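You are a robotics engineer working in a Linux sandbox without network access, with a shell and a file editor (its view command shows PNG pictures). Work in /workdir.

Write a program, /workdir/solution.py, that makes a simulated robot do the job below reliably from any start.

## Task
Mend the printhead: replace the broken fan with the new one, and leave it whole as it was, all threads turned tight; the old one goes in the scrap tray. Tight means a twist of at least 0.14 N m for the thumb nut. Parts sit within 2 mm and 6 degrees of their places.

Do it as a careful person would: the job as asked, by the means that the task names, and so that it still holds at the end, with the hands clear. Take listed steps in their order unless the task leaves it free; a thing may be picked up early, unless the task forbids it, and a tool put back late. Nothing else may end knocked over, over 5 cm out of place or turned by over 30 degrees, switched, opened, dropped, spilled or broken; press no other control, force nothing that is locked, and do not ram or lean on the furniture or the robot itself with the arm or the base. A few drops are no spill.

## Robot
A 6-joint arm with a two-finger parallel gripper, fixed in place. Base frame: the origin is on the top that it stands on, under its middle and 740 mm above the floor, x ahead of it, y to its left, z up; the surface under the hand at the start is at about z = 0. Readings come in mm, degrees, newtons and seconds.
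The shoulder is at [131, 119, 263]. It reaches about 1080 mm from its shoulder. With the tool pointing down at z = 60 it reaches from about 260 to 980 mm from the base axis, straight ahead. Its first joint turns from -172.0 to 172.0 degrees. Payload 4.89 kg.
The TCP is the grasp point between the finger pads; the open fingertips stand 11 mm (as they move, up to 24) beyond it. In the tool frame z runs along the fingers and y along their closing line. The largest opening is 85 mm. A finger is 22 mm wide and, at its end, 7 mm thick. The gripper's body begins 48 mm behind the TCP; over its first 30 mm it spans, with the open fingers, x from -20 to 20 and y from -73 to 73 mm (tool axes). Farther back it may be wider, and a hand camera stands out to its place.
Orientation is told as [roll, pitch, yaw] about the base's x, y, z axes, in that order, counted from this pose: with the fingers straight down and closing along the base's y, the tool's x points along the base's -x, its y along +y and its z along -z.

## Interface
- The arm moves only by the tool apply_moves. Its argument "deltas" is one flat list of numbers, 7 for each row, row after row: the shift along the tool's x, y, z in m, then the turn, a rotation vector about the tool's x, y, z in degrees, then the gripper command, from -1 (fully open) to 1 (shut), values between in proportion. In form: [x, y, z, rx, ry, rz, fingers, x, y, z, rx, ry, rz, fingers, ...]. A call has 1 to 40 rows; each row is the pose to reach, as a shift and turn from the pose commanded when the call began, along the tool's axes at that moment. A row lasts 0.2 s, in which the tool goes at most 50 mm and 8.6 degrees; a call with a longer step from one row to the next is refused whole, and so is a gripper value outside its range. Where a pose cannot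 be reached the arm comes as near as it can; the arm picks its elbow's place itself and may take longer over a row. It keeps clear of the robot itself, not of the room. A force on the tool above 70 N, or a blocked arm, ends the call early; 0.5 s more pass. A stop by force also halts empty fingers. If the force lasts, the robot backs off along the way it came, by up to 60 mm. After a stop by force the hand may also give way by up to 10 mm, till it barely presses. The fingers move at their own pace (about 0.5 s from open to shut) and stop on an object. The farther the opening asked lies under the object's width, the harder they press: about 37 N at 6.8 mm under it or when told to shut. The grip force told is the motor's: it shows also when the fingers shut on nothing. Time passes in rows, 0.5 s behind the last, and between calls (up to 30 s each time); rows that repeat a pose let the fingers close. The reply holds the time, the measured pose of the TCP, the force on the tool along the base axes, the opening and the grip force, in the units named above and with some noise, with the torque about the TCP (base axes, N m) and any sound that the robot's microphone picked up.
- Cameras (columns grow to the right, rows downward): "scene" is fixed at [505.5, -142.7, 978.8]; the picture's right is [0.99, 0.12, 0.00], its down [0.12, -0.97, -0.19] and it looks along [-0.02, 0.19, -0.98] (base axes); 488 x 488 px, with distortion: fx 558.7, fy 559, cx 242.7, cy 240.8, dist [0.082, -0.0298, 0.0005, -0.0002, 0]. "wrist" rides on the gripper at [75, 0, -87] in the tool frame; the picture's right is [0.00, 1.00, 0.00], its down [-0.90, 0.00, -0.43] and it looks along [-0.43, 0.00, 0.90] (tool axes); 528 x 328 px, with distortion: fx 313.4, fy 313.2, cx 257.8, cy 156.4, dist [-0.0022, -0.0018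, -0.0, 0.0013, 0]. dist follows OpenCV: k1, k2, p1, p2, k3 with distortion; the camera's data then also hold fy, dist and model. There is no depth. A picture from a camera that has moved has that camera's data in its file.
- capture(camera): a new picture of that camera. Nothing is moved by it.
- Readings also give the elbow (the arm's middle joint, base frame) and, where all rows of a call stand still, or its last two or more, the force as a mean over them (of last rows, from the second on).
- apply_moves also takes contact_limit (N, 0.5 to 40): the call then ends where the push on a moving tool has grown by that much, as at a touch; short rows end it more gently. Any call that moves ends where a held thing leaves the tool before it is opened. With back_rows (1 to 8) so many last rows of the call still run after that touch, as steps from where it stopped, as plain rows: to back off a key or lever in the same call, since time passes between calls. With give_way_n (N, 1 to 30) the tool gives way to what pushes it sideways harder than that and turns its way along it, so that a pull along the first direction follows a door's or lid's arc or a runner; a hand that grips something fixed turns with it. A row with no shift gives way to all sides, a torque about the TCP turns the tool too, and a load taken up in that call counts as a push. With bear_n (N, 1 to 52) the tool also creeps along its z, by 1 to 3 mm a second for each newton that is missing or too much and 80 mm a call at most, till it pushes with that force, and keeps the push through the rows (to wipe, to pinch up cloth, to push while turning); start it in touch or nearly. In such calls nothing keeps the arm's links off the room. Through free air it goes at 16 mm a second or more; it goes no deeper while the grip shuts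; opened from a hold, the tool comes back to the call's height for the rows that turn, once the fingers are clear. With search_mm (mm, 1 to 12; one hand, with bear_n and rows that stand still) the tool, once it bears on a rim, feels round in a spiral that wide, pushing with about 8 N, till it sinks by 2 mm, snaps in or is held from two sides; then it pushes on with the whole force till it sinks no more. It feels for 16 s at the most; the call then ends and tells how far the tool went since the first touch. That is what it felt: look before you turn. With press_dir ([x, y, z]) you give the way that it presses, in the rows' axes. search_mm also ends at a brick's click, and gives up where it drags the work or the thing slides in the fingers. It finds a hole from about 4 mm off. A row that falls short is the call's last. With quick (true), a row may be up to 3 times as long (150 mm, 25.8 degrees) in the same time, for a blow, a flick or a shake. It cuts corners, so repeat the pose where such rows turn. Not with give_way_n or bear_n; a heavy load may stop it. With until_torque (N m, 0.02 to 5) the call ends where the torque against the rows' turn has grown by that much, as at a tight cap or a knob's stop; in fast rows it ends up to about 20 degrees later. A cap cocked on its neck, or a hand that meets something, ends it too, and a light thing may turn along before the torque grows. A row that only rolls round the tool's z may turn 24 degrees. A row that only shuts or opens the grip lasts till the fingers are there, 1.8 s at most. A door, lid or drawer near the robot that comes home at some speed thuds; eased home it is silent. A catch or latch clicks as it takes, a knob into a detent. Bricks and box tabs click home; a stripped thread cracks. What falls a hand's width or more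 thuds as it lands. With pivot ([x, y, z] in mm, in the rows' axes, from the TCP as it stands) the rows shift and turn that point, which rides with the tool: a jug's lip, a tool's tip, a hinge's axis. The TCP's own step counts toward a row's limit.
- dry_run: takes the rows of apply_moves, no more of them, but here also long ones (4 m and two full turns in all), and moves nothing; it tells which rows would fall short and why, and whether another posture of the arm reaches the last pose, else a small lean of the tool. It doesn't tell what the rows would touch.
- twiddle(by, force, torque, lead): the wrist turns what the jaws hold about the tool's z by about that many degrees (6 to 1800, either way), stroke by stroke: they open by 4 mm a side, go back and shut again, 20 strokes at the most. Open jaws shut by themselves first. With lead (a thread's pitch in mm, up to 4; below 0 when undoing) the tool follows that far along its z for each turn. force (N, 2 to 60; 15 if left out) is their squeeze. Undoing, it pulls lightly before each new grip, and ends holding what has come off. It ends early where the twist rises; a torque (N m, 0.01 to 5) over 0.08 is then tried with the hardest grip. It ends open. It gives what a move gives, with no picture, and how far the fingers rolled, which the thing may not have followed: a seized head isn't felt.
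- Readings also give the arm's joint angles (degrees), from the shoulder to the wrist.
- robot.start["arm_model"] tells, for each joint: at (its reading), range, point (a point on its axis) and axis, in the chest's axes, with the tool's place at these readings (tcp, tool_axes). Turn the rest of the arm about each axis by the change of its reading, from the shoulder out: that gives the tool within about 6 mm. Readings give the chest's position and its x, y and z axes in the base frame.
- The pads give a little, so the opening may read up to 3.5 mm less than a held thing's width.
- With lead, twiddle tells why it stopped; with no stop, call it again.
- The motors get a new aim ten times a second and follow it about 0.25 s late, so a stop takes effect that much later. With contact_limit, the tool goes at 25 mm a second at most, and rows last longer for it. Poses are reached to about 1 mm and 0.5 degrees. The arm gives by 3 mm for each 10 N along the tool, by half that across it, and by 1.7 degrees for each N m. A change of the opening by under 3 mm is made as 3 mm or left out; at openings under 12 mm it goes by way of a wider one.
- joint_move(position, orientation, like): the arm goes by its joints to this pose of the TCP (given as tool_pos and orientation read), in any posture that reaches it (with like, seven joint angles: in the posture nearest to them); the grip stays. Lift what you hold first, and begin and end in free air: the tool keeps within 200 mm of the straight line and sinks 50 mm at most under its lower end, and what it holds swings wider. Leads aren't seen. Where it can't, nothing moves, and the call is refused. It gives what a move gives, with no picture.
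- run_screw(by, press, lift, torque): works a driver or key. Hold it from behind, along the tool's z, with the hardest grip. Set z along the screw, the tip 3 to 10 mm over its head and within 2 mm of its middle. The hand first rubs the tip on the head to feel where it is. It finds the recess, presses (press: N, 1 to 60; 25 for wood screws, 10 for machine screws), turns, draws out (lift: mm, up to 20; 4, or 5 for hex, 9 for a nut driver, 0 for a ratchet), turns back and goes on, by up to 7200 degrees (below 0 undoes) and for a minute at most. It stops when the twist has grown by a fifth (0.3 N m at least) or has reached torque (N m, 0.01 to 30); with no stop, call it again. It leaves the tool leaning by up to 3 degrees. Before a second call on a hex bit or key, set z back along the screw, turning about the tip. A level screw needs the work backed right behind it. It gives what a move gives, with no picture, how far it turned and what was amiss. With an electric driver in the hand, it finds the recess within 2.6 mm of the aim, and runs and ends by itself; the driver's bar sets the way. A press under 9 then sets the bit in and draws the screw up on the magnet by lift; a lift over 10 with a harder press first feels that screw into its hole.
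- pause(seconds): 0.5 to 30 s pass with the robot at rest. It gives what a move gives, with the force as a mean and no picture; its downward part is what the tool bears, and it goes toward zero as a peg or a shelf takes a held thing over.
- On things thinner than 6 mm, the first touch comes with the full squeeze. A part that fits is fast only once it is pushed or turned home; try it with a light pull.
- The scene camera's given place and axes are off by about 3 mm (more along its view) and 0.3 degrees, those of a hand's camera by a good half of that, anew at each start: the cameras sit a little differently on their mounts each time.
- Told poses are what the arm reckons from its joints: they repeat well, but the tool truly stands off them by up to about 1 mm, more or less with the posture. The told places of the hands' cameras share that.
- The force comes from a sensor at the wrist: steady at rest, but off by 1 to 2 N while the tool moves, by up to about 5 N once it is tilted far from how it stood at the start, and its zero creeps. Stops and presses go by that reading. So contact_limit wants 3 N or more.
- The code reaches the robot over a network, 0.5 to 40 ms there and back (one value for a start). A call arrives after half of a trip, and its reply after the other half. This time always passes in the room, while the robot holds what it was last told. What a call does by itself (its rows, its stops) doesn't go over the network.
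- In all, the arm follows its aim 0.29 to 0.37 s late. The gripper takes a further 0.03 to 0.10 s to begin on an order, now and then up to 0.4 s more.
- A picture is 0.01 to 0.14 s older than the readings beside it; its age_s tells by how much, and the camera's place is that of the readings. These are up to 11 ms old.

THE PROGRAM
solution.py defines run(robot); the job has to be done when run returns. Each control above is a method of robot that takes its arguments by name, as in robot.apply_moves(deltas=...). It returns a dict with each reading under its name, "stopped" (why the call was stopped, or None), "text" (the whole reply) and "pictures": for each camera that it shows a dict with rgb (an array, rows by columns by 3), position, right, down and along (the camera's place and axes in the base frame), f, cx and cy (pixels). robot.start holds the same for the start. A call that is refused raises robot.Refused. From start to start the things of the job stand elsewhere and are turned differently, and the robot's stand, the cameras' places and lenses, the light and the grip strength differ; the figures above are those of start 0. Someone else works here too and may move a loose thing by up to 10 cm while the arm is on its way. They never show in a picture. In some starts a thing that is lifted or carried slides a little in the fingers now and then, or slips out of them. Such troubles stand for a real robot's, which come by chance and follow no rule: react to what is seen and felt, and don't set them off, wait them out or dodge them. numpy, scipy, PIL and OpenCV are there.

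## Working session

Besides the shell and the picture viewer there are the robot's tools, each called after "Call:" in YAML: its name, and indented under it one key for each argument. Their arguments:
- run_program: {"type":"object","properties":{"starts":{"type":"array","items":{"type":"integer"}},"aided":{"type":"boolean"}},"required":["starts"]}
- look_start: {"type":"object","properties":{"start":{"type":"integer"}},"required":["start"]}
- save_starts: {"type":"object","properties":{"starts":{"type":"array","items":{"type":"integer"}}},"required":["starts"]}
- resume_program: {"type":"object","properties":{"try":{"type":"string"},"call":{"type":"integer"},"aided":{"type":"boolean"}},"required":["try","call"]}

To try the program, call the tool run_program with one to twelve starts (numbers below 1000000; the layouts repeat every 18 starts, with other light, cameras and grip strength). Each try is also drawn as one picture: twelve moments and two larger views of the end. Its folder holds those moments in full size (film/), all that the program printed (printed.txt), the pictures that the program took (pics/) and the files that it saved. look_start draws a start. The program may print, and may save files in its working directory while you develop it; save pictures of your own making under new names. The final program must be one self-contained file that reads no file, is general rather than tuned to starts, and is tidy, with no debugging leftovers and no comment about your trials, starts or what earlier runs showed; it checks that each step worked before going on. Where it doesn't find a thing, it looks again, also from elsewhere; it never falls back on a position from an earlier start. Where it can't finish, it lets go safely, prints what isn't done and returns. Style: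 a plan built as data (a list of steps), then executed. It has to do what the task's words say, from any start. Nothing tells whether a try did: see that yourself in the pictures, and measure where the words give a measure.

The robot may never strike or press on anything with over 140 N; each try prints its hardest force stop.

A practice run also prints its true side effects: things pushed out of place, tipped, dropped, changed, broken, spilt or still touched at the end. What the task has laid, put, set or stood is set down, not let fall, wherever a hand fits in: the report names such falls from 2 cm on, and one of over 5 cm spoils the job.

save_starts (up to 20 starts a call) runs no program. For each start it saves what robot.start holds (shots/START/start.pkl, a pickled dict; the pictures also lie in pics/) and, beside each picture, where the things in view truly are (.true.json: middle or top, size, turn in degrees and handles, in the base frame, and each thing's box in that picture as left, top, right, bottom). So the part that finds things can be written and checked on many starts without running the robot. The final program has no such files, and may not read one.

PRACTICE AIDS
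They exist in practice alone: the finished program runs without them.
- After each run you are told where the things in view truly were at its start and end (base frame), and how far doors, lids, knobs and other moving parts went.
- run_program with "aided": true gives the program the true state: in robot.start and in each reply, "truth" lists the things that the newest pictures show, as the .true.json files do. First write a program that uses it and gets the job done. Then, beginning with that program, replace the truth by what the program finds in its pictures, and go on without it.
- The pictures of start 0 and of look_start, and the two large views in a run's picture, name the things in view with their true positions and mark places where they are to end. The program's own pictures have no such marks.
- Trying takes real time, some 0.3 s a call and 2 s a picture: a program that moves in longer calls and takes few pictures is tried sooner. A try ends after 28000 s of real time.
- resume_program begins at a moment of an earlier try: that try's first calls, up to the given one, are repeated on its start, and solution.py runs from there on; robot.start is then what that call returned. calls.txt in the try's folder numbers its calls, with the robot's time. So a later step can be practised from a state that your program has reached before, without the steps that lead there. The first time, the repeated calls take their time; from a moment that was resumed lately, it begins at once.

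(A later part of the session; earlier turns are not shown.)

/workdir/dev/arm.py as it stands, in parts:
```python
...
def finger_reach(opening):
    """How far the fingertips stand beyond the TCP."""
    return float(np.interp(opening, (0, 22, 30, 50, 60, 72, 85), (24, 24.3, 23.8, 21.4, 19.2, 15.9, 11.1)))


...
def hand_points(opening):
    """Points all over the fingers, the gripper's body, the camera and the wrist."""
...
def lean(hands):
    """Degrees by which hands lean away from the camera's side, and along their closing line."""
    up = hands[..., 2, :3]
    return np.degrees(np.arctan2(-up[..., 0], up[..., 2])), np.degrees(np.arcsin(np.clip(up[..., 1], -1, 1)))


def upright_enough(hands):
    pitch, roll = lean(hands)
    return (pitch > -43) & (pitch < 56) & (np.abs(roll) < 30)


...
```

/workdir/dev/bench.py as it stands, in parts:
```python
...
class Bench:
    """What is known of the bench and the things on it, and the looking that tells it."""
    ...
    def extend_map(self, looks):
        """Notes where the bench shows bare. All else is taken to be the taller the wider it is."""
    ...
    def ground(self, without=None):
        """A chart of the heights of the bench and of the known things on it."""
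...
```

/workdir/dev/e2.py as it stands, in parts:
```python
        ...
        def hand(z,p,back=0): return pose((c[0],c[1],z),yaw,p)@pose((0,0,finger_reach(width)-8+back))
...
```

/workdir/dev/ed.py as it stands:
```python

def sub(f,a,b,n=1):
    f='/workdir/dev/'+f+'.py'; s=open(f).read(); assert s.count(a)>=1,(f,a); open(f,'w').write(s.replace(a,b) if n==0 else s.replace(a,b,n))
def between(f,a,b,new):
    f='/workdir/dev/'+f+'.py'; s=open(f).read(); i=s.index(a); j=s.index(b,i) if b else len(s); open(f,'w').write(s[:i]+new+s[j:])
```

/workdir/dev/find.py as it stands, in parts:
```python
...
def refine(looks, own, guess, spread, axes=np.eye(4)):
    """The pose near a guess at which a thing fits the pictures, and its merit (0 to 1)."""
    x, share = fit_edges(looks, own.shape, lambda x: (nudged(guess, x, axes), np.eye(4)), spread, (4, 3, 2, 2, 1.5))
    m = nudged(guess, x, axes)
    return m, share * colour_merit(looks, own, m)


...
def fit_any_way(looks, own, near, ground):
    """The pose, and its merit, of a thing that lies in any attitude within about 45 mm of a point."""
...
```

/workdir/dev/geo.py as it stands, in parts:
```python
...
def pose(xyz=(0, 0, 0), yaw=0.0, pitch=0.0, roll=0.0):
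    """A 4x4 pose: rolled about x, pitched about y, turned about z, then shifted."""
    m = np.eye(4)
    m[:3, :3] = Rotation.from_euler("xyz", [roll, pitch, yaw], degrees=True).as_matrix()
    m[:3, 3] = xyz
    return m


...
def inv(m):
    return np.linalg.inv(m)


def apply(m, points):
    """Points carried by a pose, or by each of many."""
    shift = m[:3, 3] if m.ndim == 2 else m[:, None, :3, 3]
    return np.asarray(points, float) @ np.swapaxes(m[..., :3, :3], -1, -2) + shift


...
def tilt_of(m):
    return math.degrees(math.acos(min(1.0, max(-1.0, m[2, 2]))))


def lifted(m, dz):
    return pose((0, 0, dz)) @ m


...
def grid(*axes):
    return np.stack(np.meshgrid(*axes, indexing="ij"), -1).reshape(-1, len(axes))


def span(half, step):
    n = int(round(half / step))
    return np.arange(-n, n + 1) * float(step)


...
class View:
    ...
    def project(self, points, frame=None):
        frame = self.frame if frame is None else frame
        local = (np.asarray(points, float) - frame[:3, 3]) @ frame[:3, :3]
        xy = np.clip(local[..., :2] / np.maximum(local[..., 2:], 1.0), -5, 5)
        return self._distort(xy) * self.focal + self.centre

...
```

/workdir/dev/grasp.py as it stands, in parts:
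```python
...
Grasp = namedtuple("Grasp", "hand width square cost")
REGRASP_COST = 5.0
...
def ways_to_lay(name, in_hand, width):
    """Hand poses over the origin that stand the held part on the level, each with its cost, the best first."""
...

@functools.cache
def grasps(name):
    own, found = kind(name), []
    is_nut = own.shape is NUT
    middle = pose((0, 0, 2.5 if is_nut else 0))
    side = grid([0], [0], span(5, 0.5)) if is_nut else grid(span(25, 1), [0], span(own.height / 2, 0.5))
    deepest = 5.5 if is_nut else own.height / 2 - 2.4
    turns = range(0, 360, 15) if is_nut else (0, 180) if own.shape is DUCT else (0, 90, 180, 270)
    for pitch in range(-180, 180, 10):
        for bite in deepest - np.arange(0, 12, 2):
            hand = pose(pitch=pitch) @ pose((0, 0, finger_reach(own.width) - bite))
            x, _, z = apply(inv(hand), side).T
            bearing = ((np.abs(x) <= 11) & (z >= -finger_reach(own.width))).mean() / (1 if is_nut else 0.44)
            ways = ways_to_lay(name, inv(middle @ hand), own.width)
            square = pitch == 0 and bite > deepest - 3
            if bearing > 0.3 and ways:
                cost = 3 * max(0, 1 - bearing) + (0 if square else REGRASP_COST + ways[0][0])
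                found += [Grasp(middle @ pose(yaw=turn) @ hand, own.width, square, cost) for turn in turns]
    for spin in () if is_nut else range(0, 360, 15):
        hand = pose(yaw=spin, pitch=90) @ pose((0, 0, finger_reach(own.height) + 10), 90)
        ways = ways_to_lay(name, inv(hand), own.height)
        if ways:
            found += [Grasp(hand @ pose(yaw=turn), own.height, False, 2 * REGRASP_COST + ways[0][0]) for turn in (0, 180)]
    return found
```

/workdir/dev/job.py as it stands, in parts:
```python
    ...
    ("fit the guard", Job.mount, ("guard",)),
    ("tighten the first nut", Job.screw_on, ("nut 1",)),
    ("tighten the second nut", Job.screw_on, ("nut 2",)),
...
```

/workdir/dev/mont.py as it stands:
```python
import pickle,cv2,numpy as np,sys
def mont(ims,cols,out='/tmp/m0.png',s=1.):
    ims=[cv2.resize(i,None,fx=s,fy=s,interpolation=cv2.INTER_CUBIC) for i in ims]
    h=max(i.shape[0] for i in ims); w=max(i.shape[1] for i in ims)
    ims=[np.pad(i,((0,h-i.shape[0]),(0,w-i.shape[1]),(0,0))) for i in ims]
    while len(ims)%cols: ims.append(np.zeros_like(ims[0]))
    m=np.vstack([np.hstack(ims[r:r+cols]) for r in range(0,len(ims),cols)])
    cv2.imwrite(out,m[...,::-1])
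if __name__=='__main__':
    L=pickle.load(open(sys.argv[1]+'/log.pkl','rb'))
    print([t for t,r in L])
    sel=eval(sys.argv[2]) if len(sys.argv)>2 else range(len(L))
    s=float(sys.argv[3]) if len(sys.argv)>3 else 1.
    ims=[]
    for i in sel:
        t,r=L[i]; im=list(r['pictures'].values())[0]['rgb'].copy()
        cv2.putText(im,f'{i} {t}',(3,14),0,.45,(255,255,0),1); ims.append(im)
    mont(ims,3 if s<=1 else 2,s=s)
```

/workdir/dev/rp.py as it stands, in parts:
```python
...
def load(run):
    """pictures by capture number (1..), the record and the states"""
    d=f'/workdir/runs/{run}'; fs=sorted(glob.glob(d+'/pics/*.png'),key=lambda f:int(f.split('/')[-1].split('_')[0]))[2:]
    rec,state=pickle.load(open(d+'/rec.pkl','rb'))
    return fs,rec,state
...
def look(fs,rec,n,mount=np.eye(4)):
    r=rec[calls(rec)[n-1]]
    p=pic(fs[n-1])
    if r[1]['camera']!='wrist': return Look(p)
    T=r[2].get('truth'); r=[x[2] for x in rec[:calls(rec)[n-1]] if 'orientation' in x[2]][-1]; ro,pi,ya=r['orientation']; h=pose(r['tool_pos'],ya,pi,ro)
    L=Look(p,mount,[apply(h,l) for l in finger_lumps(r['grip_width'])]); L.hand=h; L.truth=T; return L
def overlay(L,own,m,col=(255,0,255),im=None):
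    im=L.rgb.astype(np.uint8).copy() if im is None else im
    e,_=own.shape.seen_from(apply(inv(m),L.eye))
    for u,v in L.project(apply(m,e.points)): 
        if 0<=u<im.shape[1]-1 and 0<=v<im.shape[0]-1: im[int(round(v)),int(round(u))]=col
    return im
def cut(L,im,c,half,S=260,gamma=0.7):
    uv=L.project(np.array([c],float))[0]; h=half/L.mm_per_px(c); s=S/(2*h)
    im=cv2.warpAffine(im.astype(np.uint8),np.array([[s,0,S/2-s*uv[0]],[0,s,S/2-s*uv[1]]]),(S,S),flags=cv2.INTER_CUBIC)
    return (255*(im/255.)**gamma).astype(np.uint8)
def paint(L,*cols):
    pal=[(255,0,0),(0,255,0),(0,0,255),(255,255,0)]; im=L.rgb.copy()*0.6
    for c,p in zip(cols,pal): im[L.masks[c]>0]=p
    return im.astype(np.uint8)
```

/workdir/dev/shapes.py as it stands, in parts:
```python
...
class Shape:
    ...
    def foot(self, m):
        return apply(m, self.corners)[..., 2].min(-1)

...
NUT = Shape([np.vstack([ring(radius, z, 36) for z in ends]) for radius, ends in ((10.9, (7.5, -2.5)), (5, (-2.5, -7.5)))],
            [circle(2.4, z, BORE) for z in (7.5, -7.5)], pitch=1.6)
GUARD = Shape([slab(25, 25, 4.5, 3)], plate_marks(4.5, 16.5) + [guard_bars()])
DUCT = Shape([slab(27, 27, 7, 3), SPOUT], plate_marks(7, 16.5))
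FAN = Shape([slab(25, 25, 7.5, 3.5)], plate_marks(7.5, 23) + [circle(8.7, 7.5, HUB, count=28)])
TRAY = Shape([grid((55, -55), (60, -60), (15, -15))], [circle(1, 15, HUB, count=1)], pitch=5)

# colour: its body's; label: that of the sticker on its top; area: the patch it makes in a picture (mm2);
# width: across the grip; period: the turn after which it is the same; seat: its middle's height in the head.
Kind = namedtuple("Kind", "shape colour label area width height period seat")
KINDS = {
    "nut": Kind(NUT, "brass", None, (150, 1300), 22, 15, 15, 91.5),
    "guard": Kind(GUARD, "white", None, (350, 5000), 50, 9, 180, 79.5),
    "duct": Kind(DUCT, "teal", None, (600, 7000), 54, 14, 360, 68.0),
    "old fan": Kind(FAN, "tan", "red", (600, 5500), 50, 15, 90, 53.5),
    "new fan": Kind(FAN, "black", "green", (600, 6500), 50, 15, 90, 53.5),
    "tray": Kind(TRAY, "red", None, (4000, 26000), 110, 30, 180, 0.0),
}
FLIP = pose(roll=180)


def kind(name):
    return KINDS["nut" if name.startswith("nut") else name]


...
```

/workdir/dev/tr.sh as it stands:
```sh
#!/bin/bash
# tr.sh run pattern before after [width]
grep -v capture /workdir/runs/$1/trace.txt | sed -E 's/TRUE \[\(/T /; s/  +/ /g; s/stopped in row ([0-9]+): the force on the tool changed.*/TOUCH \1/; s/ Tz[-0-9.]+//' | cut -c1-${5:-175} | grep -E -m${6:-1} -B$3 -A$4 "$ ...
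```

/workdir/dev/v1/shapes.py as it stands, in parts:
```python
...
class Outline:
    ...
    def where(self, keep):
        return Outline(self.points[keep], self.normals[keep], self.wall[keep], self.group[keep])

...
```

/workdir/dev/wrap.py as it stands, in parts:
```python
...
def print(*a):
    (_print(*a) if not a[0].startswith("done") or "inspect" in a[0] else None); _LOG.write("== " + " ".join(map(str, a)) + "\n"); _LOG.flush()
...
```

View /tmp/m0.png

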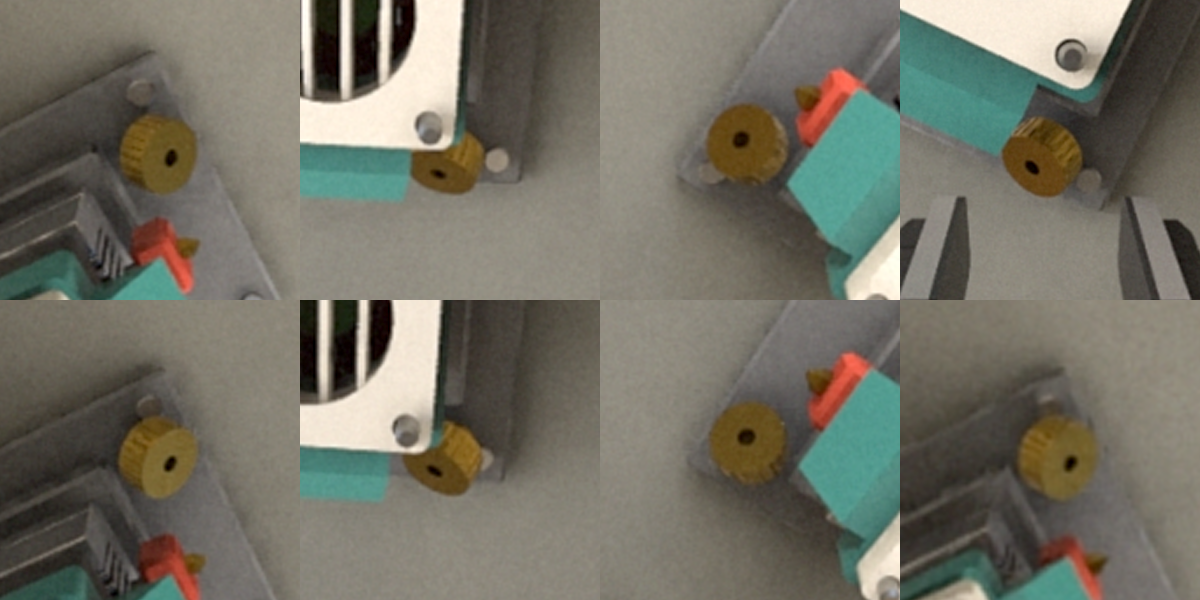

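```bash
cd /workdir; cat > dev/a.py <<'E'
from rp import *
import copy,time
fs,rec,st=load('017_start25'); s=st['tighten the first nut']; mount=s['mount']
class A: pass
b=Bench(None,None); b.head=s['head']; b.where=dict(s['where']); b.mount=mount
b.extend_map([]); own=kind('nut')
def hide(L,lumps):
    L=copy.copy(L); L.clear=L.clear.copy()
    for l in lumps: cv2.fillConvexPoly(L.clear, cv2.convexHull(L.project(l).astype(np.int32)), 0)
    return L
lumps=[apply(b.where[n],l) for n in('guard','duct','new fan') for l in kind(n).shape.lumps]
ims=[]
for ns,c in (((124,125,126),(540,-250,15)),((131,132,133),(544,-246,15))):
  Ls=[look(fs,rec,n,mount) for n in ns]
  for LL in (Ls,[hide(L,lumps) for L in Ls]):
    t=time.time(); m,me=fit_any_way(LL,own,np.array(c,float)+(2,2,0),b.ground('nut 1')); print('any',m[:3,3],m[:3,2],tilt_of(m),me,time.time()-t)
    r=max((refine(LL,own,pose(c,yaw,42),(3,3,3,5,5,5)) for yaw in range(0,360,15)),key=lambda f:f[1]); print('  true',r[0][:3,3],r[0][:3,2],tilt_of(r[0]),r[1])
  for L in LL: ims.append(cut(L,overlay(L,own,r[0]),c,25,300,0.8))
  for L in LL: ims.append(cut(L,paint(L,'brass'),c,25,300,0.8))
mont(ims,6,s=0.7)
E
cd dev; python3 a.py
```

```text
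any [ 540.93 -254.17   18.86] [-0.25  0.6  -0.76] 139.7913271092994 0.49162471294403076 1.0185282230377197
  true [ 539.81 -251.17   15.64] [ 0.24 -0.63  0.74] 42.190566963623944 0.8016436100006104
any [ 540.92 -254.17   18.85] [-0.25  0.59 -0.77] 140.15060047524793 0.511298418045044 1.0010557174682617
  true [ 539.81 -251.17   15.57] [ 0.23 -0.63  0.74] 42.03843941216787 0.8689984679222107
any [ 543.55 -247.18   15.58] [ 0.06 -0.67  0.74] 42.13378944478983 0.8563458323478699 0.9547314643859863
  true [ 543.6  -247.18   15.6 ] [ 0.05 -0.67  0.74] 42.13112219136934 0.8698779940605164
any [ 543.53 -247.19   15.51] [ 0.06 -0.67  0.74] 42.13470655481557 0.8715634346008301 0.9840092658996582
  true [ 543.55 -247.18   15.57] [ 0.06 -0.67  0.74] 42.13103192646431 0.9032628536224365
```

```bash
cd /workdir; python3 -c "
import pickle
rec,st=pickle.load(open('runs/017_start20/rec.pkl','rb')); print(list(rec[8][2].keys())); print(list(rec[1][2].items())[:4])"; grep -nE "^==|INJECT" runs/017_start19/trace.txt | cut -c1-100 | tail -22 | uniq -f1 -c; dev/tr.sh 017_start19 "does not find its stud" 34 0 170
```

```text
['stopped', 'text', 't', 'tool_pos', 'orientation', 'ft_force', 'wrist_torque', 'grip_width', 'finger_force', 'joint angles', 'elbow', 'out of reach, approached as far as the arm can', "joints allow a turn about the tool's z of", 'chest position', 'chest axes', 'truth']
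[('stopped', None), ('text', "would fall short: row 1, 2, 3, 4 (row 1: the arm would meet the robot's body; short by 67.0 mm and 6.0 degrees; another posture of the arm reaches the last pose)"), ('would fall short', "row 1, 2, 3, 4 (row 1: the arm would meet the robot's body; short by 67.0 mm and 6.0 degrees; another posture of the arm reaches the last pose)"), ('truth', [{'name': 'new fan', 'centre': [64.0, -517.0, 8.0], 'size': [50.0, 50.0, 15.0], 'yaw': -40.0, 'tilt': 0, 'foot_top_z': [0.0, 15.0]}, {'name': 'fan duct', 'centre': [180.0, -469.0, 68.0], 'size': [73.0, 54.0, 14.0], 'yaw': -90.0, 'tilt': 0, 'foot_top_z': [61.0, 75.0]}, {'name': 'fan guard', 'centre': [180.0, -460.0, 79.0], 'size': [50.0, 50.0, 9.0], 'yaw': -90.0, 'tilt': 0, 'foot_top_z': [75.0, 84.0]}, {'name': 'thumb nut', 'centre': [200.0, -480.0, 91.0], 'size': [22.0, 22.0, 15.0], 'yaw': -90.0, 'tilt': 0, 'foot_top_z': [84.0, 99.0]}, {'name': 'thumb nut', 'centre': [160.0, -440.0, 91.0], 'size': [22.0, 22.0, 15.0], 'yaw': -90.0, 'tilt': 0, 'foot_top_z': [84.0, 99.0]}, {'name': 'broken fan', 'centre': [180.0, -460.0, 54.0], 'size': [50.0, 50.0, 15.0], 'yaw': -90.0, 'tilt': 0, 'foot_top_z': [46.0, 61.0]}, {'name': 'scrap tray', 'top': [166.0, -688.0, 4.0], 'size': [98.0, 108.0], 'yaw': -6.0}])]
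      1 436:== done: fit the new fan
      1 477:488 INJECT drop of duct at [409.5, 130.0, 91.1]
      1 479:== fit the duct: the part slipped out of the fingers
      1 494:== done: fit the duct
      1 529:== done: fit the guard
      1 541:543 INJECT drop of nut 1 at [430.4, 150.6, 128.8]
      1 543:== tighten the first nut: the part slipped out of the fingers
      3 589:== tighten the first nut: nut 1 does not find its stud
      1 657:645 INJECT drop of nut 1 at [430.6, 194.3, 96.3]
      1 659:== tighten the first nut: the part slipped out of the fingers
      1 745:== tighten the first nut: nut 1 does not find its stud
      8 793:== tighten the first nut: the fingers met something on the way to nut 1
      1 890:== Not done: tighten the first nut; tighten the second nut; inspect the printhead
543 apply [24] t1061.4 [430.4, 150.6, 128.8] [-0.2, 0.4, 60.0] F[0.2, -0.4, -0.5] w30.4 f0.0 j7 -57.2 {'heard': 'thud'} a held thing left the tool
== tighten the first nut: the part slipped out of the fingers
544 apply [2] t1062.8 [430.5, 150.6, 128.7] [-0.2, 0.4, 60.0] F[0.0, -0.4, -0.9] w85.2 f0.0 j7 -57.2 
546 apply [13] t1066.1 [429.7, 150.9, 229.8] [0.4, -0.2, 122.5] F[-0.3, 0.0, -0.6] w85.2 f0.1 j7 -119.9 
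549 apply [21] t1071.1 [429.6, 150.9, 229.3] [0.0, -0.4, 2.6] F[-0.6, -0.4, -0.3] w85.2 f0.0 j7 0.0 
552 apply [21] t1076.1 [429.2, 150.9, 230.7] [-0.1, -0.1, -117.6] F[-0.4, -0.1, -0.5] w85.2 f0.0 j7 120.3 
555 apply [9] t1078.7 [397.1, 46.0, 133.8] [-0.1, 0.1, -135.3] F[-0.3, 0.0, -0.1] w85.2 f0.1 j7 119.8 
558 apply [20] t1083.4 [397.3, 45.2, 135.0] [0.1, 0.1, -15.8] F[-0.5, -0.3, -0.2] w85.2 f0.0 j7 0.2 
561 apply [21] t1088.4 [397.5, 45.2, 134.7] [-0.1, 0.2, 104.6] F[-0.5, -0.2, -0.3] w85.2 f0.0 j7 -120.1 
 # identify nut 1 [399.04 41.76 7.22] yaw -11.1 tilt 0.0 merit 0.88 T [504.0, 242.0, 8.0], 124.0, 180), ([400.0, 41.0, 8.0], 115.0, 0)]
564 apply [13] t1092.7 [502.9, 242.6, 134.9] [-0.1, 0.1, 133.1] F[-0.3, -0.5, -0.5] w85.2 f0.1 j7 -119.7 
567 apply [21] t1097.7 [502.9, 241.9, 134.7] [0.1, 0.0, 13.2] F[-0.6, -0.6, -0.6] w85.2 f0.0 j7 0.0 
570 apply [21] t1102.6 [503.1, 241.9, 134.6] [0.0, 0.0, -106.6] F[-0.6, -0.5, -0.5] w85.2 f0.1 j7 119.9 
 # identify nut 1 [503.58 242.77 2.01] yaw -80.7 tilt 1.6 merit 0.79 T [504.0, 242.0, 8.0], 124.0, 180), ([400.0, 41.0, 8.0], 115.0, 0)]
 # grasp nut 1 [ 0. 0. 23.3 0. 0. 150. ] 22 0.43 0.65 T [504.0, 242.0, 8.0], 124.0, 180), ([400.0, 41.0, 8.0], 115.0, 0)]
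573 apply [2] t1105.2 [503.1, 241.9, 134.6] [0.0, 0.0, -106.6] F[-0.6, -0.2, -0.4] w36.0 f0.1 j7 119.8 
574 apply [24] t1110.6 [503.5, 241.4, 134.8] [0.3, -1.3, 61.6] F[-0.7, -0.2, -0.5] w36.0 f0.0 j7 -49.0 
575 apply [5] t1112.3 [502.3, 241.2, 96.6] [-0.4, -1.4, 69.3] F[-0.5, -0.2, -0.2] w36.0 f0.1 j7 -56.6 
576 apply [10, 6] t1114.9 [503.2, 241.7, 61.4] [0.1, -1.8, 69.3] F[-0.5, -0.2, -0.1] w36.0 f0.0 j7 -56.8 
 # confirm nut 1 [503.64 242.46 2.37] yaw -75.8 tilt 1.7 merit 0.82 T [504.0, 242.0, 8.0], 124.0, 180), ([400.0, 41.0, 8.0], 115.0, 0)]
578 apply [9, 7] t1117.6 [503.9, 242.5, 25.5] [0.2, -0.2, 74.2] F[-0.3, -0.3, 0.0] w36.0 f0.1 j7 -61.0 
579 apply [3] t1119.0 [503.8, 242.6, 25.4] [0.2, -0.2, 74.2] F[-0.2, -0.2, 0.0] w22.0 f42.9 j7 -61.1 
 # held nut 1 [503.03 243.07 2.25] yaw -75.8 tilt 0.4 merit 0.67 [ 0.17 0.79 -23.15 0.27 -0.1 -150. ] T [503.0, 242.0, 8.0], 124.0, 180), ([400.0, 41.0, 8.0], 115.0, 0)]
581 apply [2, 14] t1120.1 [503.7, 242.3, 33.6] [0.2, -0.2, 74.2] F[-0.8, -0.2, -0.8] w22.0 f42.8 j7 -61.0 
582 apply [18] t1124.4 [430.2, 150.6, 128.9] [-0.1, 0.4, 60.0] F[-0.2, 0.0, -1.2] w22.0 f43.2 j7 -57.2 
 # held nut 1 [429.15 150.66 106.22] yaw -90.0 tilt 0.1 merit 0.60 [ -0.32 0.97 -22.68 0.63 -0.12 -150. ] T [430.0, 150.0, 111.0], 110.0, 179), ([400.0, 41.0, 8.0], 115.0
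584 apply [2] t1125.5 [430.1, 150.6, 124.3] [-0.1, 0.4, 60.0] F[-0.8, -0.2, 0.0] w22.0 f43.1 j7 -57.2 
585 apply [2] t1126.6 [431.7, 151.2, 123.4] [-0.1, 0.3, 60.0] F[-0.6, -0.3, -0.3] w22.0 f42.7 j7 -57.2 
586 apply [2] t1127.6 [430.2, 150.6, 124.3] [-0.1, 0.4, 60.0] F[-0.5, -0.3, -0.9] w22.0 f42.8 j7 -57.2 
587 apply [2] t1128.7 [430.7, 150.6, 124.1] [0.3, 0.9, 60.0] F[-0.4, -0.4, -0.7] w22.0 f42.8 j7 -57.1 
588 apply [2] t1129.7 [430.5, 150.5, 124.0] [-0.1, 0.4, 60.0] F[-0.4, -0.1, -0.5] w22.0 f42.9 j7 -57.3 
 # held nut 1 [429.52 150.67 101.21] yaw -90.0 tilt 0.1 merit 0.59 [ -0.19 0.97 -22.79 0.53 -0.16 -150. ] T [430.0, 150.0, 106.0], 110.0, 179), ([400.0, 41.0, 8.0], 115.0
590 apply [14, 4] t1133.2 [430.7, 150.3, 113.0] [-0.1, 0.4, 60.0] F[-0.6, -0.5, -0.5] w22.0 f43.1 j7 -57.3 
591 apply [1] t1134.1 [430.2, 150.5, 124.9] [-0.1, 0.4, 60.0] F[-0.5, -0.4, -0.9] w22.0 f43.0 j7 -57.3 
== tighten the first nut: nut 1 does not find its stud
```

```bash
cd /workdir; dev/tr.sh 017_start19 "fingers met something on the way" 42 12 150 | grep -v " apply \[2\] " | cut -c1-150
```

```text
 # held nut 1 [429.89 150.28 102.06] yaw 89.9 tilt 0.2 merit 0.70 [ -0.55 0.81 -21.85 -0.09 -0.34 30. ] T [431.0, 151.0, 105.0], 98.0, 179), ([400.0, 
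722 apply [14, 4] t1314.9 [430.3, 150.7, 113.0] [0.0, 0.6, 59.9] F[-0.2, -1.9, 0.0] w21.6 f42.9 j7 -57.0 
723 apply [1] t1315.8 [431.0, 151.9, 125.3] [0.1, 0.5, 59.9] F[-0.1, -0.2, -1.2] w21.6 f42.7 j7 -56.9 
== tighten the first nut: nut 1 does not find its stud
 # spot [400.62 220.96 29.15] 1.26
725 apply [13] t1319.1 [400.3, 219.5, 65.0] [0.1, 0.5, 59.9] F[0.3, -0.1, -0.4] w21.6 f42.6 j7 -46.2 
726 apply [8, 6] t1321.4 [401.1, 221.5, 38.8] [-0.4, 0.5, 59.9] F[0.0, -0.2, -0.3] w21.6 f43.3 j7 -45.7 
 # held nut 1 [400.03 220.94 16.35] yaw 89.9 tilt 0.4 merit 0.81 [ -0.82 0.8 -22.46 -0.16 -0.73 30. ] T [401.0, 221.0, 20.0], 98.0, 179), ([400.0, 41.
728 apply [14, 4] t1324.2 [400.6, 221.8, 26.2] [-0.3, 0.5, 59.9] F[0.0, -0.3, 0.2] w21.6 f43.5 j7 -45.7 TOUCH 11
730 apply [6] t1327.3 [400.7, 221.5, 66.1] [0.1, 0.5, 59.9] F[0.1, -0.1, -0.7] w36.8 f0.2 j7 -46.0 
 # confirm nut 1 [399.62 221.43 4.19] yaw 95.4 tilt 0.1 merit 0.82 T [400.0, 222.0, 8.0], 97.0, 180), ([400.0, 41.0, 8.0], 115.0, 0)]
 # grasp nut 1 [ 0. 0. 21.3 -0. -0. -150. ] 22 0 0.00 T [400.0, 222.0, 8.0], 97.0, 180), ([400.0, 41.0, 8.0], 115.0, 0)]
733 apply [23] t1332.8 [399.5, 221.4, 96.3] [0.3, -0.1, -54.5] F[-0.1, -0.3, -0.2] w36.8 f0.0 j7 68.2 
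734 apply [9, 6] t1335.3 [399.5, 221.3, 61.8] [0.0, 0.3, -55.0] F[-0.2, -0.5, 0.1] w36.8 f0.1 j7 68.6 
 # confirm nut 1 [399.07 223.24 4.13] yaw 91.1 tilt 0.3 merit 0.84 T [400.0, 222.0, 8.0], 97.0, 180), ([400.0, 41.0, 8.0], 115.0, 0)]
736 apply [10, 7] t1338.1 [399.4, 222.8, 24.8] [0.0, 0.0, -58.6] F[0.0, 0.0, -0.2] w36.8 f0.0 j7 72.6 
737 apply [3] t1339.6 [399.4, 222.8, 24.8] [0.0, 0.0, -58.6] F[0.0, -0.1, 0.6] w22.0 f42.4 j7 72.6 
 # held nut 1 [399.53 222.89 3.47] yaw 91.4 tilt 0.0 merit 0.63 [ -0.01 0.16 -21.33 -0.03 0.04 150. ] T [400.0, 221.0, 8.0], 97.0, 180), ([400.0, 41.0
739 apply [2, 14] t1340.7 [399.2, 222.9, 32.8] [0.0, 0.0, -58.6] F[0.0, -0.3, -0.8] w22.0 f43.0 j7 72.6 
740 apply [21] t1345.6 [429.8, 151.5, 127.7] [0.0, 0.3, 59.6] F[-0.4, -0.1, -0.4] w22.0 f43.0 j7 -56.7 
 # held nut 1 [429.2 151.84 108.5 ] yaw -150.4 tilt 0.2 merit 0.49 [ 0.09 0.69 -19.2 -0.1 0.07 149.99] T [431.0, 154.0, 110.0], -145.0, 180), ([400.0,
 # held nut 1 [429.47 151.26 100.42] yaw -149.7 tilt 0.1 merit 0.57 [ 0.42 0.85 -19.59 0.22 0.39 150. ] T [431.0, 153.0, 103.0], -144.0, 180), ([400.0
744 apply [14, 4] t1349.2 [430.2, 150.5, 114.9] [0.0, -0.2, 60.2] F[0.2, 0.0, 0.3] w22.0 f42.6 j7 -57.8 TOUCH 9
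 # held nut 1 [429.33 150.87 95.86] yaw -149.8 tilt 0.3 merit 0.56 [ -0.17 0.94 -19.04 0.5 0.43 150. ] T [431.0, 153.0, 98.0], -144.0, 180), ([400.0, 
 # nut on tip 4.01 0.27 [0.2 0. 0.3]
746 twidd [1800, 0.8, 15, 0.2] t1411.5 [430.2, 149.5, 115.2] [0.4, 0.1, -149.7] F[-0.1, -0.1, -0.6] w32.4 f0.1 j7 152.3 {'fingers rolled': 1110.0, 'st
 # nut on stud (20, 20) [429.91 150.32 86.73] yaw 0.1 tilt 0.3 merit 0.66 T [430.0, 150.0, 92.0], -174.0, 180), ([400.0, 41.0, 8.0], 115.0, 0)]
748 apply [21, 8] t1416.5 [430.1, 149.9, 109.7] [0.3, 0.0, 14.7] F[-0.1, -0.2, -0.1] w32.4 f0.2 j7 -12.4 
749 apply [8, 8] t1418.8 [429.5, 150.7, 107.2] [0.0, 0.2, 77.5] F[-0.2, -0.2, 0.0] w32.4 f0.1 j7 -74.8 
751 twidd [1800, 0.8, 15, 0.2] t1483.6 [430.2, 149.6, 108.7] [0.8, -0.4, -152.4] F[0.1, -0.3, -0.3] w32.4 f0.0 j7 155.4 {'fingers rolled': 1130.0, 'st
 # nut on stud (20, 20) [429.81 150.44 86.4 ] yaw 0.0 tilt 0.3 merit 0.66 T [430.0, 150.0, 92.0], 135.0, 180), ([400.0, 41.0, 8.0], 115.0, 0)]
753 apply [21, 8] t1488.5 [430.0, 150.0, 107.5] [-0.1, -0.3, 14.2] F[-0.2, 0.1, -0.5] w32.4 f0.1 j7 -11.7 
754 apply [8, 8] t1490.8 [429.8, 151.6, 107.5] [0.0, -0.2, 77.8] F[-0.6, 1.1, 2.6] w32.4 f0.6 j7 -75.2 
757 twidd [1800, 0.8, 15, 0.2] t1555.1 [429.8, 149.7, 108.1] [-0.1, -0.5, -152.9] F[0.0, 0.0, -0.3] w32.4 f0.0 j7 155.5 {'fingers rolled': 1130.0, 'st
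 # nut on stud (20, 20) [429.59 150.4 84.95] yaw -0.0 tilt 0.4 merit 0.61 T [430.0, 150.0, 92.0], 84.0, 180), ([400.0, 41.0, 8.0], 115.0, 0)]
759 apply [21, 8] t1559.5 [429.8, 150.0, 107.2] [-0.3, -0.3, -22.1] F[0.0, -0.1, 0.4] w32.4 f0.2 j7 24.8 TOUCH 19
== tighten the first nut: the fingers met something on the way to nut 1
761 apply [19] t1565.0 [429.5, 150.7, 137.9] [-0.1, -0.2, 77.5] F[-0.1, 0.2, -0.9] w38.4 f0.1 j7 -75.0 
 # nut on stud (20, 20) [429.81 151.09 85.7 ] yaw 0.0 tilt 0.6 merit 0.76 T [430.0, 150.0, 92.0], 84.0, 180), ([400.0, 41.0, 8.0], 115.0, 0)]
763 apply [8, 8] t1567.3 [429.8, 150.8, 106.7] [-0.1, -0.2, 77.5] F[0.4, 0.2, 1.0] w38.4 f0.1 j7 -75.0 
765 twidd [1800, 0.8, 15, 0.2] t1630.2 [430.7, 149.7, 108.5] [-0.9, 0.0, -152.4] F[-0.1, 0.2, -0.6] w32.4 f0.0 j7 154.3 {'fingers rolled': 1130.0, 'st
 # nut on stud (20, 20) [429.59 150.38 85.68] yaw -0.1 tilt 0.6 merit 0.61 T [430.0, 150.0, 92.0], 37.0, 180), ([400.0, 41.0, 8.0], 115.0, 0)]
767 apply [21, 8] t1635.2 [430.4, 149.8, 107.1] [-0.6, 0.0, 14.3] F[0.1, 0.2, 2.8] w32.8 f0.3 j7 -11.5 
768 apply [8, 8] t1636.5 [429.6, 150.9, 107.1] [-0.2, 0.0, 27.2] F[0.2, 0.3, 0.9] w32.4 f0.0 j7 -24.5 TOUCH 4
== tighten the first nut: the fingers met something on the way to nut 1
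770 apply [13] t1641.0 [429.3, 150.7, 137.8] [-0.2, -0.1, 77.3] F[-0.2, 0.1, -1.0] w38.4 f0.0 j7 -74.7 
```

```bash
cd /workdir; dev/tr.sh 017_start29 "does not get upright" 175 0 210 | grep -E "#|==|INJ" | cut -c1-200 | sed -E 's/, \(\[[^)]*\)\]$//' | head -50
```

```text
 # held nut 1 [ 443.8 -231.96 106.16] yaw 105.0 tilt 0.3 merit 0.86 [ 0.33 0.31 -20.54 -0.45 -0.62 90. ] T [445.0, -233.0, 106.0], 89.0, 1)
 # held nut 1 [ 444.95 -231.91 100.8 ] yaw 105.5 tilt 0.4 merit 0.91 [ 0.18 0.29 -20.7 -0.49 -0.7 90. ] T [446.0, -233.0, 101.0], 89.0, 1)
 # held nut 1 [ 444.53 -232.45 96.13] yaw 105.5 tilt 0.6 merit 0.96 [ 0.13 0.57 -20.87 -0.74 -0.83 90. ] T [445.0, -233.0, 96.0], 89.0, 0)
 # nut on tip 5.10 0.11 [ 0. -0.2 0.9]
 # nut on stud (20, 20) [ 444.57 -232.66 93.45] yaw -44.9 tilt 0.2 merit 0.81 T [445.0, -233.0, 94.0], 60.0, 0)
 # nut on stud (20, 20) [ 444.78 -232.35 91.25] yaw -44.9 tilt 0.4 merit 0.88 T [445.0, -233.0, 91.0], 60.0, 0)
== done: tighten the first nut
 # grasp nut 2 [ 0. 0. 21.3 0. 0. -45. ] 22 0 0.00 T [445.0, -233.0, 91.0], 60.0, 0)
 # confirm nut 2 [ 325.26 -182.72 7.26] yaw -14.8 tilt 0.0 merit 0.97 T [445.0, -233.0, 91.0], 60.0, 0)
 # held nut 2 [ 324.86 -182.96 7.04] yaw -14.9 tilt 0.4 merit 0.86 [ -0.34 -0.5 -21.17 -0.09 -0.04 45. ] T [445.0, -233.0, 91.0], 60.0, 0)
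456 INJECT drop of nut 2 at [387.9, -231.7, 126.5]
== tighten the second nut: the part slipped out of the fingers
 # identify nut 2 [ 348.13 -199.03 11.35] yaw 155.4 tilt 90.3 merit 0.72 T [445.0, -233.0, 91.0], 60.0, 0)
 # grasp nut 2 [ -16.28 9.4 2.5 -110.4 29.58 110.4 ] 22 10.00 37.80 T [445.0, -233.0, 91.0], 60.0, 0)
 # confirm nut 2 [ 347.58 -198.85 12.28] yaw 156.4 tilt 91.0 merit 0.91 T [445.0, -233.0, 91.0], 60.0, 0)
 # held nut 2 [ 346.82 -198.45 12.72] yaw 156.3 tilt 90.5 merit 0.92 [ 2.15 -0.68 -18.81 110.13 -29.51 -110.62] T [445.0, -233.0, 91.0], 60.0, 0)
 # spot [ 275.36 -270.33 29.4 ] 1.70
 # held nut 2 [ 276.53 -272.3 20.42] yaw 159.8 tilt 89.6 merit 0.96 [ 2.45 -0.53 -19.19 109.91 -29.39 -110.76] T [445.0, -233.0, 91.0], 60.0, 0)
 # confirm nut 2 [ 275.86 -273.35 12.25] yaw 160.5 tilt 90.4 merit 0.95 T [445.0, -233.0, 91.0], 60.0, 0)
 # grasp nut 2 [ -16.28 9.4 2.5 -110.4 29.58 110.4 ] 22 10.00 10.01 T [445.0, -233.0, 91.0], 60.0, 0)
 # confirm nut 2 [ 275.85 -273.12 12.46] yaw 160.4 tilt 90.5 merit 0.93 T [445.0, -233.0, 91.0], 60.0, 0)
 # held nut 2 [ 275.11 -273.6 12.24] yaw 160.5 tilt 90.2 merit 0.94 [ 1.85 -0.44 -18.87 110.12 -29.59 -110.7 ] T [445.0, -233.0, 91.0], 60.0, 0)
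 # spot [ 275.35 -270.72 29.46] 0.04
517 INJECT drop of nut 2 at [274.8, -270.3, 69.2]
== tighten the second nut: the part slipped out of the fingers
 # identify nut 2 [ 277.71 -272.7 10.89] yaw -113.2 tilt 90.4 merit 0.85 T [445.0, -233.0, 91.0], 60.0, 0)
 # grasp nut 2 [ 9.4 16.28 2.5 -46.72 80.93 46.72] 22 10.00 10.10 T [445.0, -233.0, 91.0], 60.0, 0)
 # confirm nut 2 [ 277.7 -272.69 10.85] yaw -113.9 tilt 90.5 merit 0.93 T [445.0, -233.0, 91.0], 60.0, 0)
 # held nut 2 [ 277.25 -272.92 10.89] yaw -113.1 tilt 90.0 merit 0.94 [ 2.63 -0.42 -18.71 46.56 -80.48 -46.78] T [445.0, -233.0, 91.0], 60.0, 0)
 # spot [ 274.69 -270.16 29.28] 0.04
 # held nut 2 [ 276.19 -272.44 20.44] yaw -106.4 tilt 89.9 merit 0.97 [ 2.63 -0.45 -18.89 46.43 -80.17 -46.85] T [445.0, -233.0, 91.0], 60.0, 0)
 # confirm nut 2 [ 277.14 -271.58 11.53] yaw -106.5 tilt 90.4 merit 0.91 T [445.0, -233.0, 91.0], 60.0, 0)
 # grasp nut 2 [ 9.4 16.28 2.5 -46.72 80.93 46.72] 22 10.00 10.01 T [445.0, -233.0, 91.0], 60.0, 0)
 # confirm nut 2 [ 276.76 -271.29 12.05] yaw -106.2 tilt 90.7 merit 0.89 T [445.0, -233.0, 91.0], 60.0, 0)
 # held nut 2 [ 276.41 -271.72 11.39] yaw -106.0 tilt 90.6 merit 0.95 [ 2.46 -0.42 -18.84 46.56 -80.75 -46.84] T [445.0, -233.0, 91.0], 60.0, 0)
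 # spot [ 274.83 -270.35 29.43] 0.06
 # held nut 2 [ 276.53 -273.02 20.32] yaw -106.4 tilt 90.0 merit 0.95 [ 2.6 -0.68 -18.99 46.44 -80.58 -46.93] T [445.0, -233.0, 91.0], 60.0, 0)
 # confirm nut 2 [ 274.98 -273.53 11.81] yaw -106.2 tilt 90.6 merit 0.92 T [445.0, -233.0, 91.0], 60.0, 0)
 # grasp nut 2 [ 9.4 16.28 2.5 -46.72 80.93 46.72] 22 10.00 10.01 T [445.0, -233.0, 91.0], 60.0, 0)
 # confirm nut 2 [ 275.33 -273.43 11.68] yaw -106.7 tilt 90.6 merit 0.93 T [445.0, -233.0, 91.0], 60.0, 0)
 # held nut 2 [ 275.36 -273.08 11.53] yaw -106.3 tilt 90.2 merit 0.96 [ 2.13 -0.35 -18.89 46.61 -80.69 -46.78] T [445.0, -233.0, 91.0], 60.0, 0)
 # spot [ 275.01 -270.62 29.48] 0.05
 # held nut 2 [ 276.69 -272.56 20.13] yaw -106.3 tilt 89.9 merit 0.97 [ 2.32 -0.45 -18.99 46.52 -80.5 -46.83] T [445.0, -233.0, 91.0], 60.0, 0)
 # confirm nut 2 [ 276.01 -273.1 11.8 ] yaw -106.2 tilt 90.2 merit 0.95 T [445.0, -233.0, 91.0], 60.0, 0)
 # grasp nut 2 [ 9.4 16.28 2.5 -46.72 80.93 46.72] 22 10.00 10.01 T [445.0, -233.0, 91.0], 60.0, 0)
 # confirm nut 2 [ 276.06 -273.14 11.82] yaw -105.8 tilt 90.7 merit 0.97 T [445.0, -233.0, 91.0], 60.0, 0)
 # held nut 2 [ 275.85 -273.53 11.88] yaw -106.1 tilt 90.4 merit 0.95 [ 2.76 -0.47 -18.86 46.5 -80.63 -46.88] T [445.0, -233.0, 91.0], 60.0, 0)
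 # spot [ 274.61 -270.07 29.44] 0.04
 # held nut 2 [ 275.98 -272.19 19.92] yaw -105.8 tilt 89.3 merit 0.97 [ 2.88 -0.29 -19.38 46.25 -80.35 -47.06] T [445.0, -233.0, 91.0], 60.0, 0)
 # confirm nut 2 [ 275.95 -272.86 11.76] yaw -106.0 tilt 90.1 merit 0.88 T [445.0, -233.0, 91.0], 60.0, 0)
```

```bash
cd /workdir; dev/tr.sh 017_start29 "does not get upright" 30 0 230 | grep -E " dry |grasp" | cut -c1-200 | head -8; cat > dev/a.py <<'E'
from rp import *
for name,m in (('nut 1',pose((0,0,10.9),0,90)),('nut 1',pose((0,0,7.5),0,180)),('nut 1',pose((0,0,9.2),0,42))):
    print(name,tilt_of(m), kind(name).shape.foot(m))
    out=[]
    for g in grasps(name):
        h=m@g.hand
        if upright_enough(h):
            low=apply(h,hand_points(g.width))[:,2].min()
            out.append((g.cost+tilt_of(h)/60+10*max(0,0.9-low),g.cost,low,tilt_of(g.hand),*lean(h),g.hand[:3,3]))
    out.sort(key=lambda o:o[0])
    seen=set()
    for o in out:
        k=(round(o[3]),round(o[4]))
        if k in seen: continue
        seen.add(k); print('  total %.1f cost %.1f low %.1f rel %.0f pitch %.0f roll %.0f'%o[:6])
        if len(seen)>7: break
E
cd dev; python3 a.py
```

```text
611 dry would fall short: row 2, 3, 4 (row 2: the arm would meet the robot's body; short by 37.0 mm and 25.0 degrees; no clear posture reaches the l
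 # grasp nut 2 [ 11.4 19.75 2.5 -46.72 80.93 46.72] 22 10.00 10.00 T [445.0, -233.0, 91.0], 60.0, 0), ([277.0, -274.0, 11.0], 44.0, 90)]
nut 1 89.99999999999999 0.0
  total 7.3 cost 6.6 low 1.1 rel 50 pitch -40 roll 0
  total 7.5 cost 6.7 low 1.5 rel 40 pitch 50 roll 0
  total 10.0 cost 10.0 low 5.4 rel 90 pitch -0 roll 0
  total 10.3 cost 10.2 low 3.6 rel 100 pitch -10 roll 0
  total 10.3 cost 10.2 low 3.6 rel 80 pitch 10 roll 0
  total 10.3 cost 10.2 low 3.6 rel 100 pitch 10 roll 0
  total 10.3 cost 10.2 low 3.6 rel 80 pitch -10 roll 0
  total 10.7 cost 10.3 low 2.0 rel 110 pitch -20 roll 0
nut 1 180.0 -1.7763568394002505e-15
  total 15.4 cost 15.4 low 1.5 rel 180 pitch -0 roll 0
  total 16.3 cost 16.2 low 1.6 rel 170 pitch 10 roll -0
  total 16.3 cost 16.2 low 1.6 rel 170 pitch -10 roll -0
  total 17.4 cost 17.0 low 1.7 rel 160 pitch 20 roll 0
  total 17.4 cost 17.0 low 1.7 rel 160 pitch -20 roll 0
  total 27.7 cost 17.5 low -0.1 rel 150 pitch 30 roll 0
  total 27.7 cost 17.5 low -0.1 rel 150 pitch -30 roll 0
  total 39.1 cost 12.5 low -1.7 rel 140 pitch -40 roll 0
nut 1 42.0 0.048614326994957935
  total 1.1 cost 0.4 low 1.1 rel 0 pitch 42 roll 0
  total 1.1 cost 0.4 low 1.1 rel 0 pitch -42 roll 0
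  total 5.7 cost 5.3 low 1.8 rel 20 pitch 22 roll 0
  total 5.7 cost 5.3 low 1.8 rel 20 pitch -22 roll 0
  total 5.9 cost 5.9 low 7.2 rel 40 pitch 2 roll 0
  total 5.9 cost 5.9 low 7.2 rel 40 pitch -2 roll 0
  total 6.0 cost 5.8 low 5.3 rel 30 pitch 12 roll 0
  total 6.0 cost 5.8 low 5.3 rel 30 pitch -12 roll 0
```

```bash
cd /workdir/dev; cp -r . /tmp/dev_v2a; cat > p1.py <<'E'
from ed import *
between('grasp','@functools.cache',None,'''@functools.cache
def grasps(name):
    """All grasps of a part from which it can be laid down again."""
    own, found = kind(name), []
    is_nut, reach = own.shape is NUT, finger_reach(own.width)
    side = grid([0], [0], span(5, 0.5)) if is_nut else grid(span(25, 1), [0], span(own.height / 2, 0.5))
    deepest = 5.5 if is_nut else own.height / 2 - 2.4
    turns = range(0, 360, 15) if is_nut else (0, 180) if own.shape is DUCT else (0, 90, 180, 270)
    for pitch, bite, aside in grid(range(-180, 180, 10), deepest - np.arange(0, 12, 2), span(5 * is_nut, 5)):
        hand = pose(pitch=pitch) @ pose((aside, 0, reach - bite))
        x, _, z = apply(inv(hand), side).T
        bearing = ((np.abs(x) <= (9.5 if is_nut else 11)) & (z >= -reach)).mean() / (1 if is_nut else 0.44)
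        ways = ways_to_lay(name, inv(own.middle @ hand), own.width) if bearing > 0.3 else []
        square = pitch == 0 and aside == 0 and bite > deepest - 3
        if ways:
            cost = 3 * max(0, 1 - bearing) + abs(aside) / 10 + (0 if square else REGRASP_COST + ways[0][0])
            found += [Grasp(own.middle @ pose(yaw=turn) @ hand, own.width, square, cost) for turn in turns]
    for spin in () if is_nut else range(0, 360, 15):
        hand = pose(yaw=spin, pitch=90) @ pose((0, 0, finger_reach(own.height) + 10), 90)
        ways = ways_to_lay(name, inv(hand), own.height)
        if ways:
            found += [Grasp(hand @ pose(yaw=turn), own.height, False, 2 * REGRASP_COST + ways[0][0]) for turn in (0, 180)]
    return found
''')
between('shapes','# colour: its body','FLIP = ','''# colour: its body's; label: that of the sticker on its top; area: the patch it makes in a picture (mm2);
# width: across the grip; period: the turn after which it is the same; seat: its middle's height in the head;
# middle: the middle of its bulk.
Kind = namedtuple("Kind", "shape colour label area width height period seat middle", defaults=[pose()])
KINDS = {
    "nut": Kind(NUT, "brass", None, (150, 1300), 22, 15, 15, 91.5, pose((0, 0, 2.5))),
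    "guard": Kind(GUARD, "white", None, (350, 5000), 50, 9, 180, 79.5),
    "duct": Kind(DUCT, "teal", None, (600, 7000), 54, 14, 360, 68.0),
    "old fan": Kind(FAN, "tan", "red", (600, 5500), 50, 15, 90, 53.5),
    "new fan": Kind(FAN, "black", "green", (600, 6500), 50, 15, 90, 53.5),
    "tray": Kind(TRAY, "red", None, (4000, 26000), 110, 30, 180, 0.0),
}
''')
E
python3 p1.py; cat > a.py <<'E'
from rp import *
import time
def best(name,m):
    G=[g for g in grasps(name) if upright_enough(m@g.hand)]
    H=m@np.array([g.hand for g in G])
    c=np.array([g.cost+tilt_of(h)/60+10*max(0,0.9-apply(h,hand_points(g.width))[:,2].min()) for g,h in zip(G,H)])
    k=c.argmin(); return G[k],c[k],H[k]
for name,atts in (('nut 1',[(0,0),(42,0),(90,0),(180,0)]),('guard',[(180,0),(90,0),(0,90)]),('duct',[(180,0),(-90,0),(0,90),(0,-90)]),('new fan',[(180,0),(90,0)])):
  t=time.time(); print(name,len(grasps(name)),round(time.time()-t,2))
  for p,r in atts:
    m=pose((0,0,0),0,p,r); m=lifted(m,-kind(name).shape.foot(m)); s=f'  from {p},{r}:'
    for i in range(5):
        if name=='guard' and tilt_of(m)>90: m=m@FLIP
        g,c,h=best(name,m)
        if g.square: s+=f' square({c:.1f})'; break
        w=ways_to_lay(name,inv(g.hand),g.width)[0]; m=w[1]@inv(g.hand); m=lifted(m,-kind(name).shape.foot(m))
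        s+=' [c%.1f w%d pick %.0f/%.0f lay %.0f/%.0f -> tilt %.0f]'%(c,g.width,*lean(h),*lean(w[1]),tilt_of(m))
    print(s)
E
python3 a.py
```

```text
nut 1 9744 0.44
  from 0,0: square(0.0)
  from 42,0: square(1.1)
  from 90,0: [c7.3 w22 pick -40/0 lay 50/0 -> tilt 0] square(0.0)
  from 180,0: [c14.8 w22 pick -40/0 lay 50/-0 -> tilt 90] [c7.3 w22 pick -40/-0 lay 50/0 -> tilt 0] square(0.0)
guard 712 0.09
  from 180,0: square(0.7)
  from 90,0: [c8.4 w50 pick 50/0 lay -40/0 -> tilt 0] square(0.7)
  from 0,90: [c8.4 w50 pick 50/-0 lay -40/-0 -> tilt 0] square(0.7)
duct 300 0.09
  from 180,0: [c12.9 w54 pick -40/0 lay -40/0 -> tilt 180] [c12.9 w54 pick -40/-0 lay 50/0 -> tilt 90] [c7.8 w54 pick -40/0 lay 50/0 -> tilt 0] square(0.5)
  from -90,0: [c7.8 w54 pick -40/0 lay 50/0 -> tilt 0] square(0.5)Traceback (most recent call last):
  File "/workdir/dev/a.py", line 16, in <module>
    w=ways_to_lay(name,inv(g.hand),g.width)[0]; m=w[1]@inv(g.hand); m=lifted(m,-kind(name).shape.foot(m))
      ~~~~~~~~~~~~~~~~~~~~~~~~~~~~~~~~~~~~~^^^
IndexError: list index out of range
```

```bash
cd /workdir/dev; cat > p1.py <<'E'
from ed import *
between('grasp','@functools.cache',None,'''def side_grips(own):
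    """Hand poses that pinch a part's sides at all slants, each with the share of the pads that bears."""
    is_nut, reach = own.shape is NUT, finger_reach(own.width)
    side = grid([0], [0], span(5, 0.5)) if is_nut else grid(span(25, 1), [0], span(own.height / 2, 0.5))
    deepest = 5.5 if is_nut else own.height / 2 - 2.4
    turns = range(0, own.period, 180 if own.shape is DUCT else 90)
    for turn, pitch, bite, aside in grid(turns, range(-180, 180, 10), deepest - np.arange(0, 12, 2), span(5 * is_nut, 5)):
        hand = pose(pitch=pitch) @ pose((aside, 0, reach - bite))
        x, _, z = apply(inv(hand), side).T
        bearing = ((np.abs(x) <= 11 - 1.5 * is_nut) & (z >= -reach)).mean() / (1 if is_nut else 0.44)
        if bearing > 0.3:
            yield Grasp(own.middle @ pose(yaw=turn) @ hand, own.width, pitch == aside == 0 and bite > deepest - 3,
                        3 * max(0, 1 - bearing) + abs(aside) / 10)


def face_grips(own):
    """Hand poses that pinch a plate by its faces."""
    for spin, turn in grid(range(0, own.period, 15), (90, 270)):
        hand = pose(yaw=spin, pitch=90) @ pose((0, 0, finger_reach(own.height) + 10), turn)
        yield Grasp(hand, own.height, False, REGRASP_COST)


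@functools.cache
def grasps(name):
    """All grasps from which a part can be laid down again, each with the cost of what is left to do."""
    own, found = kind(name), []
    for grasp in itertools.chain(side_grips(own), () if own.shape is NUT else face_grips(own)):
        ways = ways_to_lay(name, inv(grasp.hand), grasp.width)
        if ways:
            cost = grasp.cost + (0 if grasp.square else REGRASP_COST + ways[0][0])
            found += [grasp._replace(hand=pose(yaw=turn) @ grasp.hand, cost=cost) for turn in range(0, 360, own.period)]
    return found
''')
sub('grasp','''    """Hand poses that pinch a part's sides at all slants, each with the share of the pads that bears."""''','''    """Grasps on a part's sides at all slants; the less of the pads bears, the more they cost."""''')
sub('grasp','''    """Hand poses that pinch a plate by its faces."""''','''    """Grasps on a plate's faces."""''')
E
python3 p1.py; python3 a.py
```

```text
nut 1 9744 0.42
  from 0,0: square(0.0)
  from 42,0: square(1.1)
  from 90,0: [c7.3 w22 pick -40/0 lay 50/0 -> tilt 0] square(0.0)
  from 180,0: [c14.8 w22 pick -40/0 lay 50/-0 -> tilt 90] [c7.3 w22 pick -40/-0 lay 50/0 -> tilt 0] square(0.0)
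guard 712 0.17
  from 180,0: square(0.7)
  from 90,0: [c8.4 w50 pick 50/0 lay -40/0 -> tilt 0] square(0.7)
  from 0,90: [c8.4 w50 pick 50/-0 lay -40/-0 -> tilt 0] square(0.7)
duct 300 0.18
  from 180,0: [c12.9 w54 pick -40/0 lay 50/0 -> tilt 90] [c7.8 w54 pick -40/0 lay 50/0 -> tilt 0] square(0.5)
  from -90,0: [c7.8 w54 pick -40/0 lay 50/0 -> tilt 0] square(0.5)Traceback (most recent call last):
  File "/workdir/dev/a.py", line 14, in <module>
    g,c,h=best(name,m)
          ~~~~^^^^^^^^
  File "/workdir/dev/a.py", line 5, in best
    H=m@np.array([g.hand for g in G])
      ~^~~~~~~~~~~~~~~~~~~~~~~~~~~~~~
ValueError: matmul: Input operand 1 has a mismatch in its core dimension 0, with gufunc signature (n?,k),(k,m?)->(n?,m?) (size 0 is different from 4)
```

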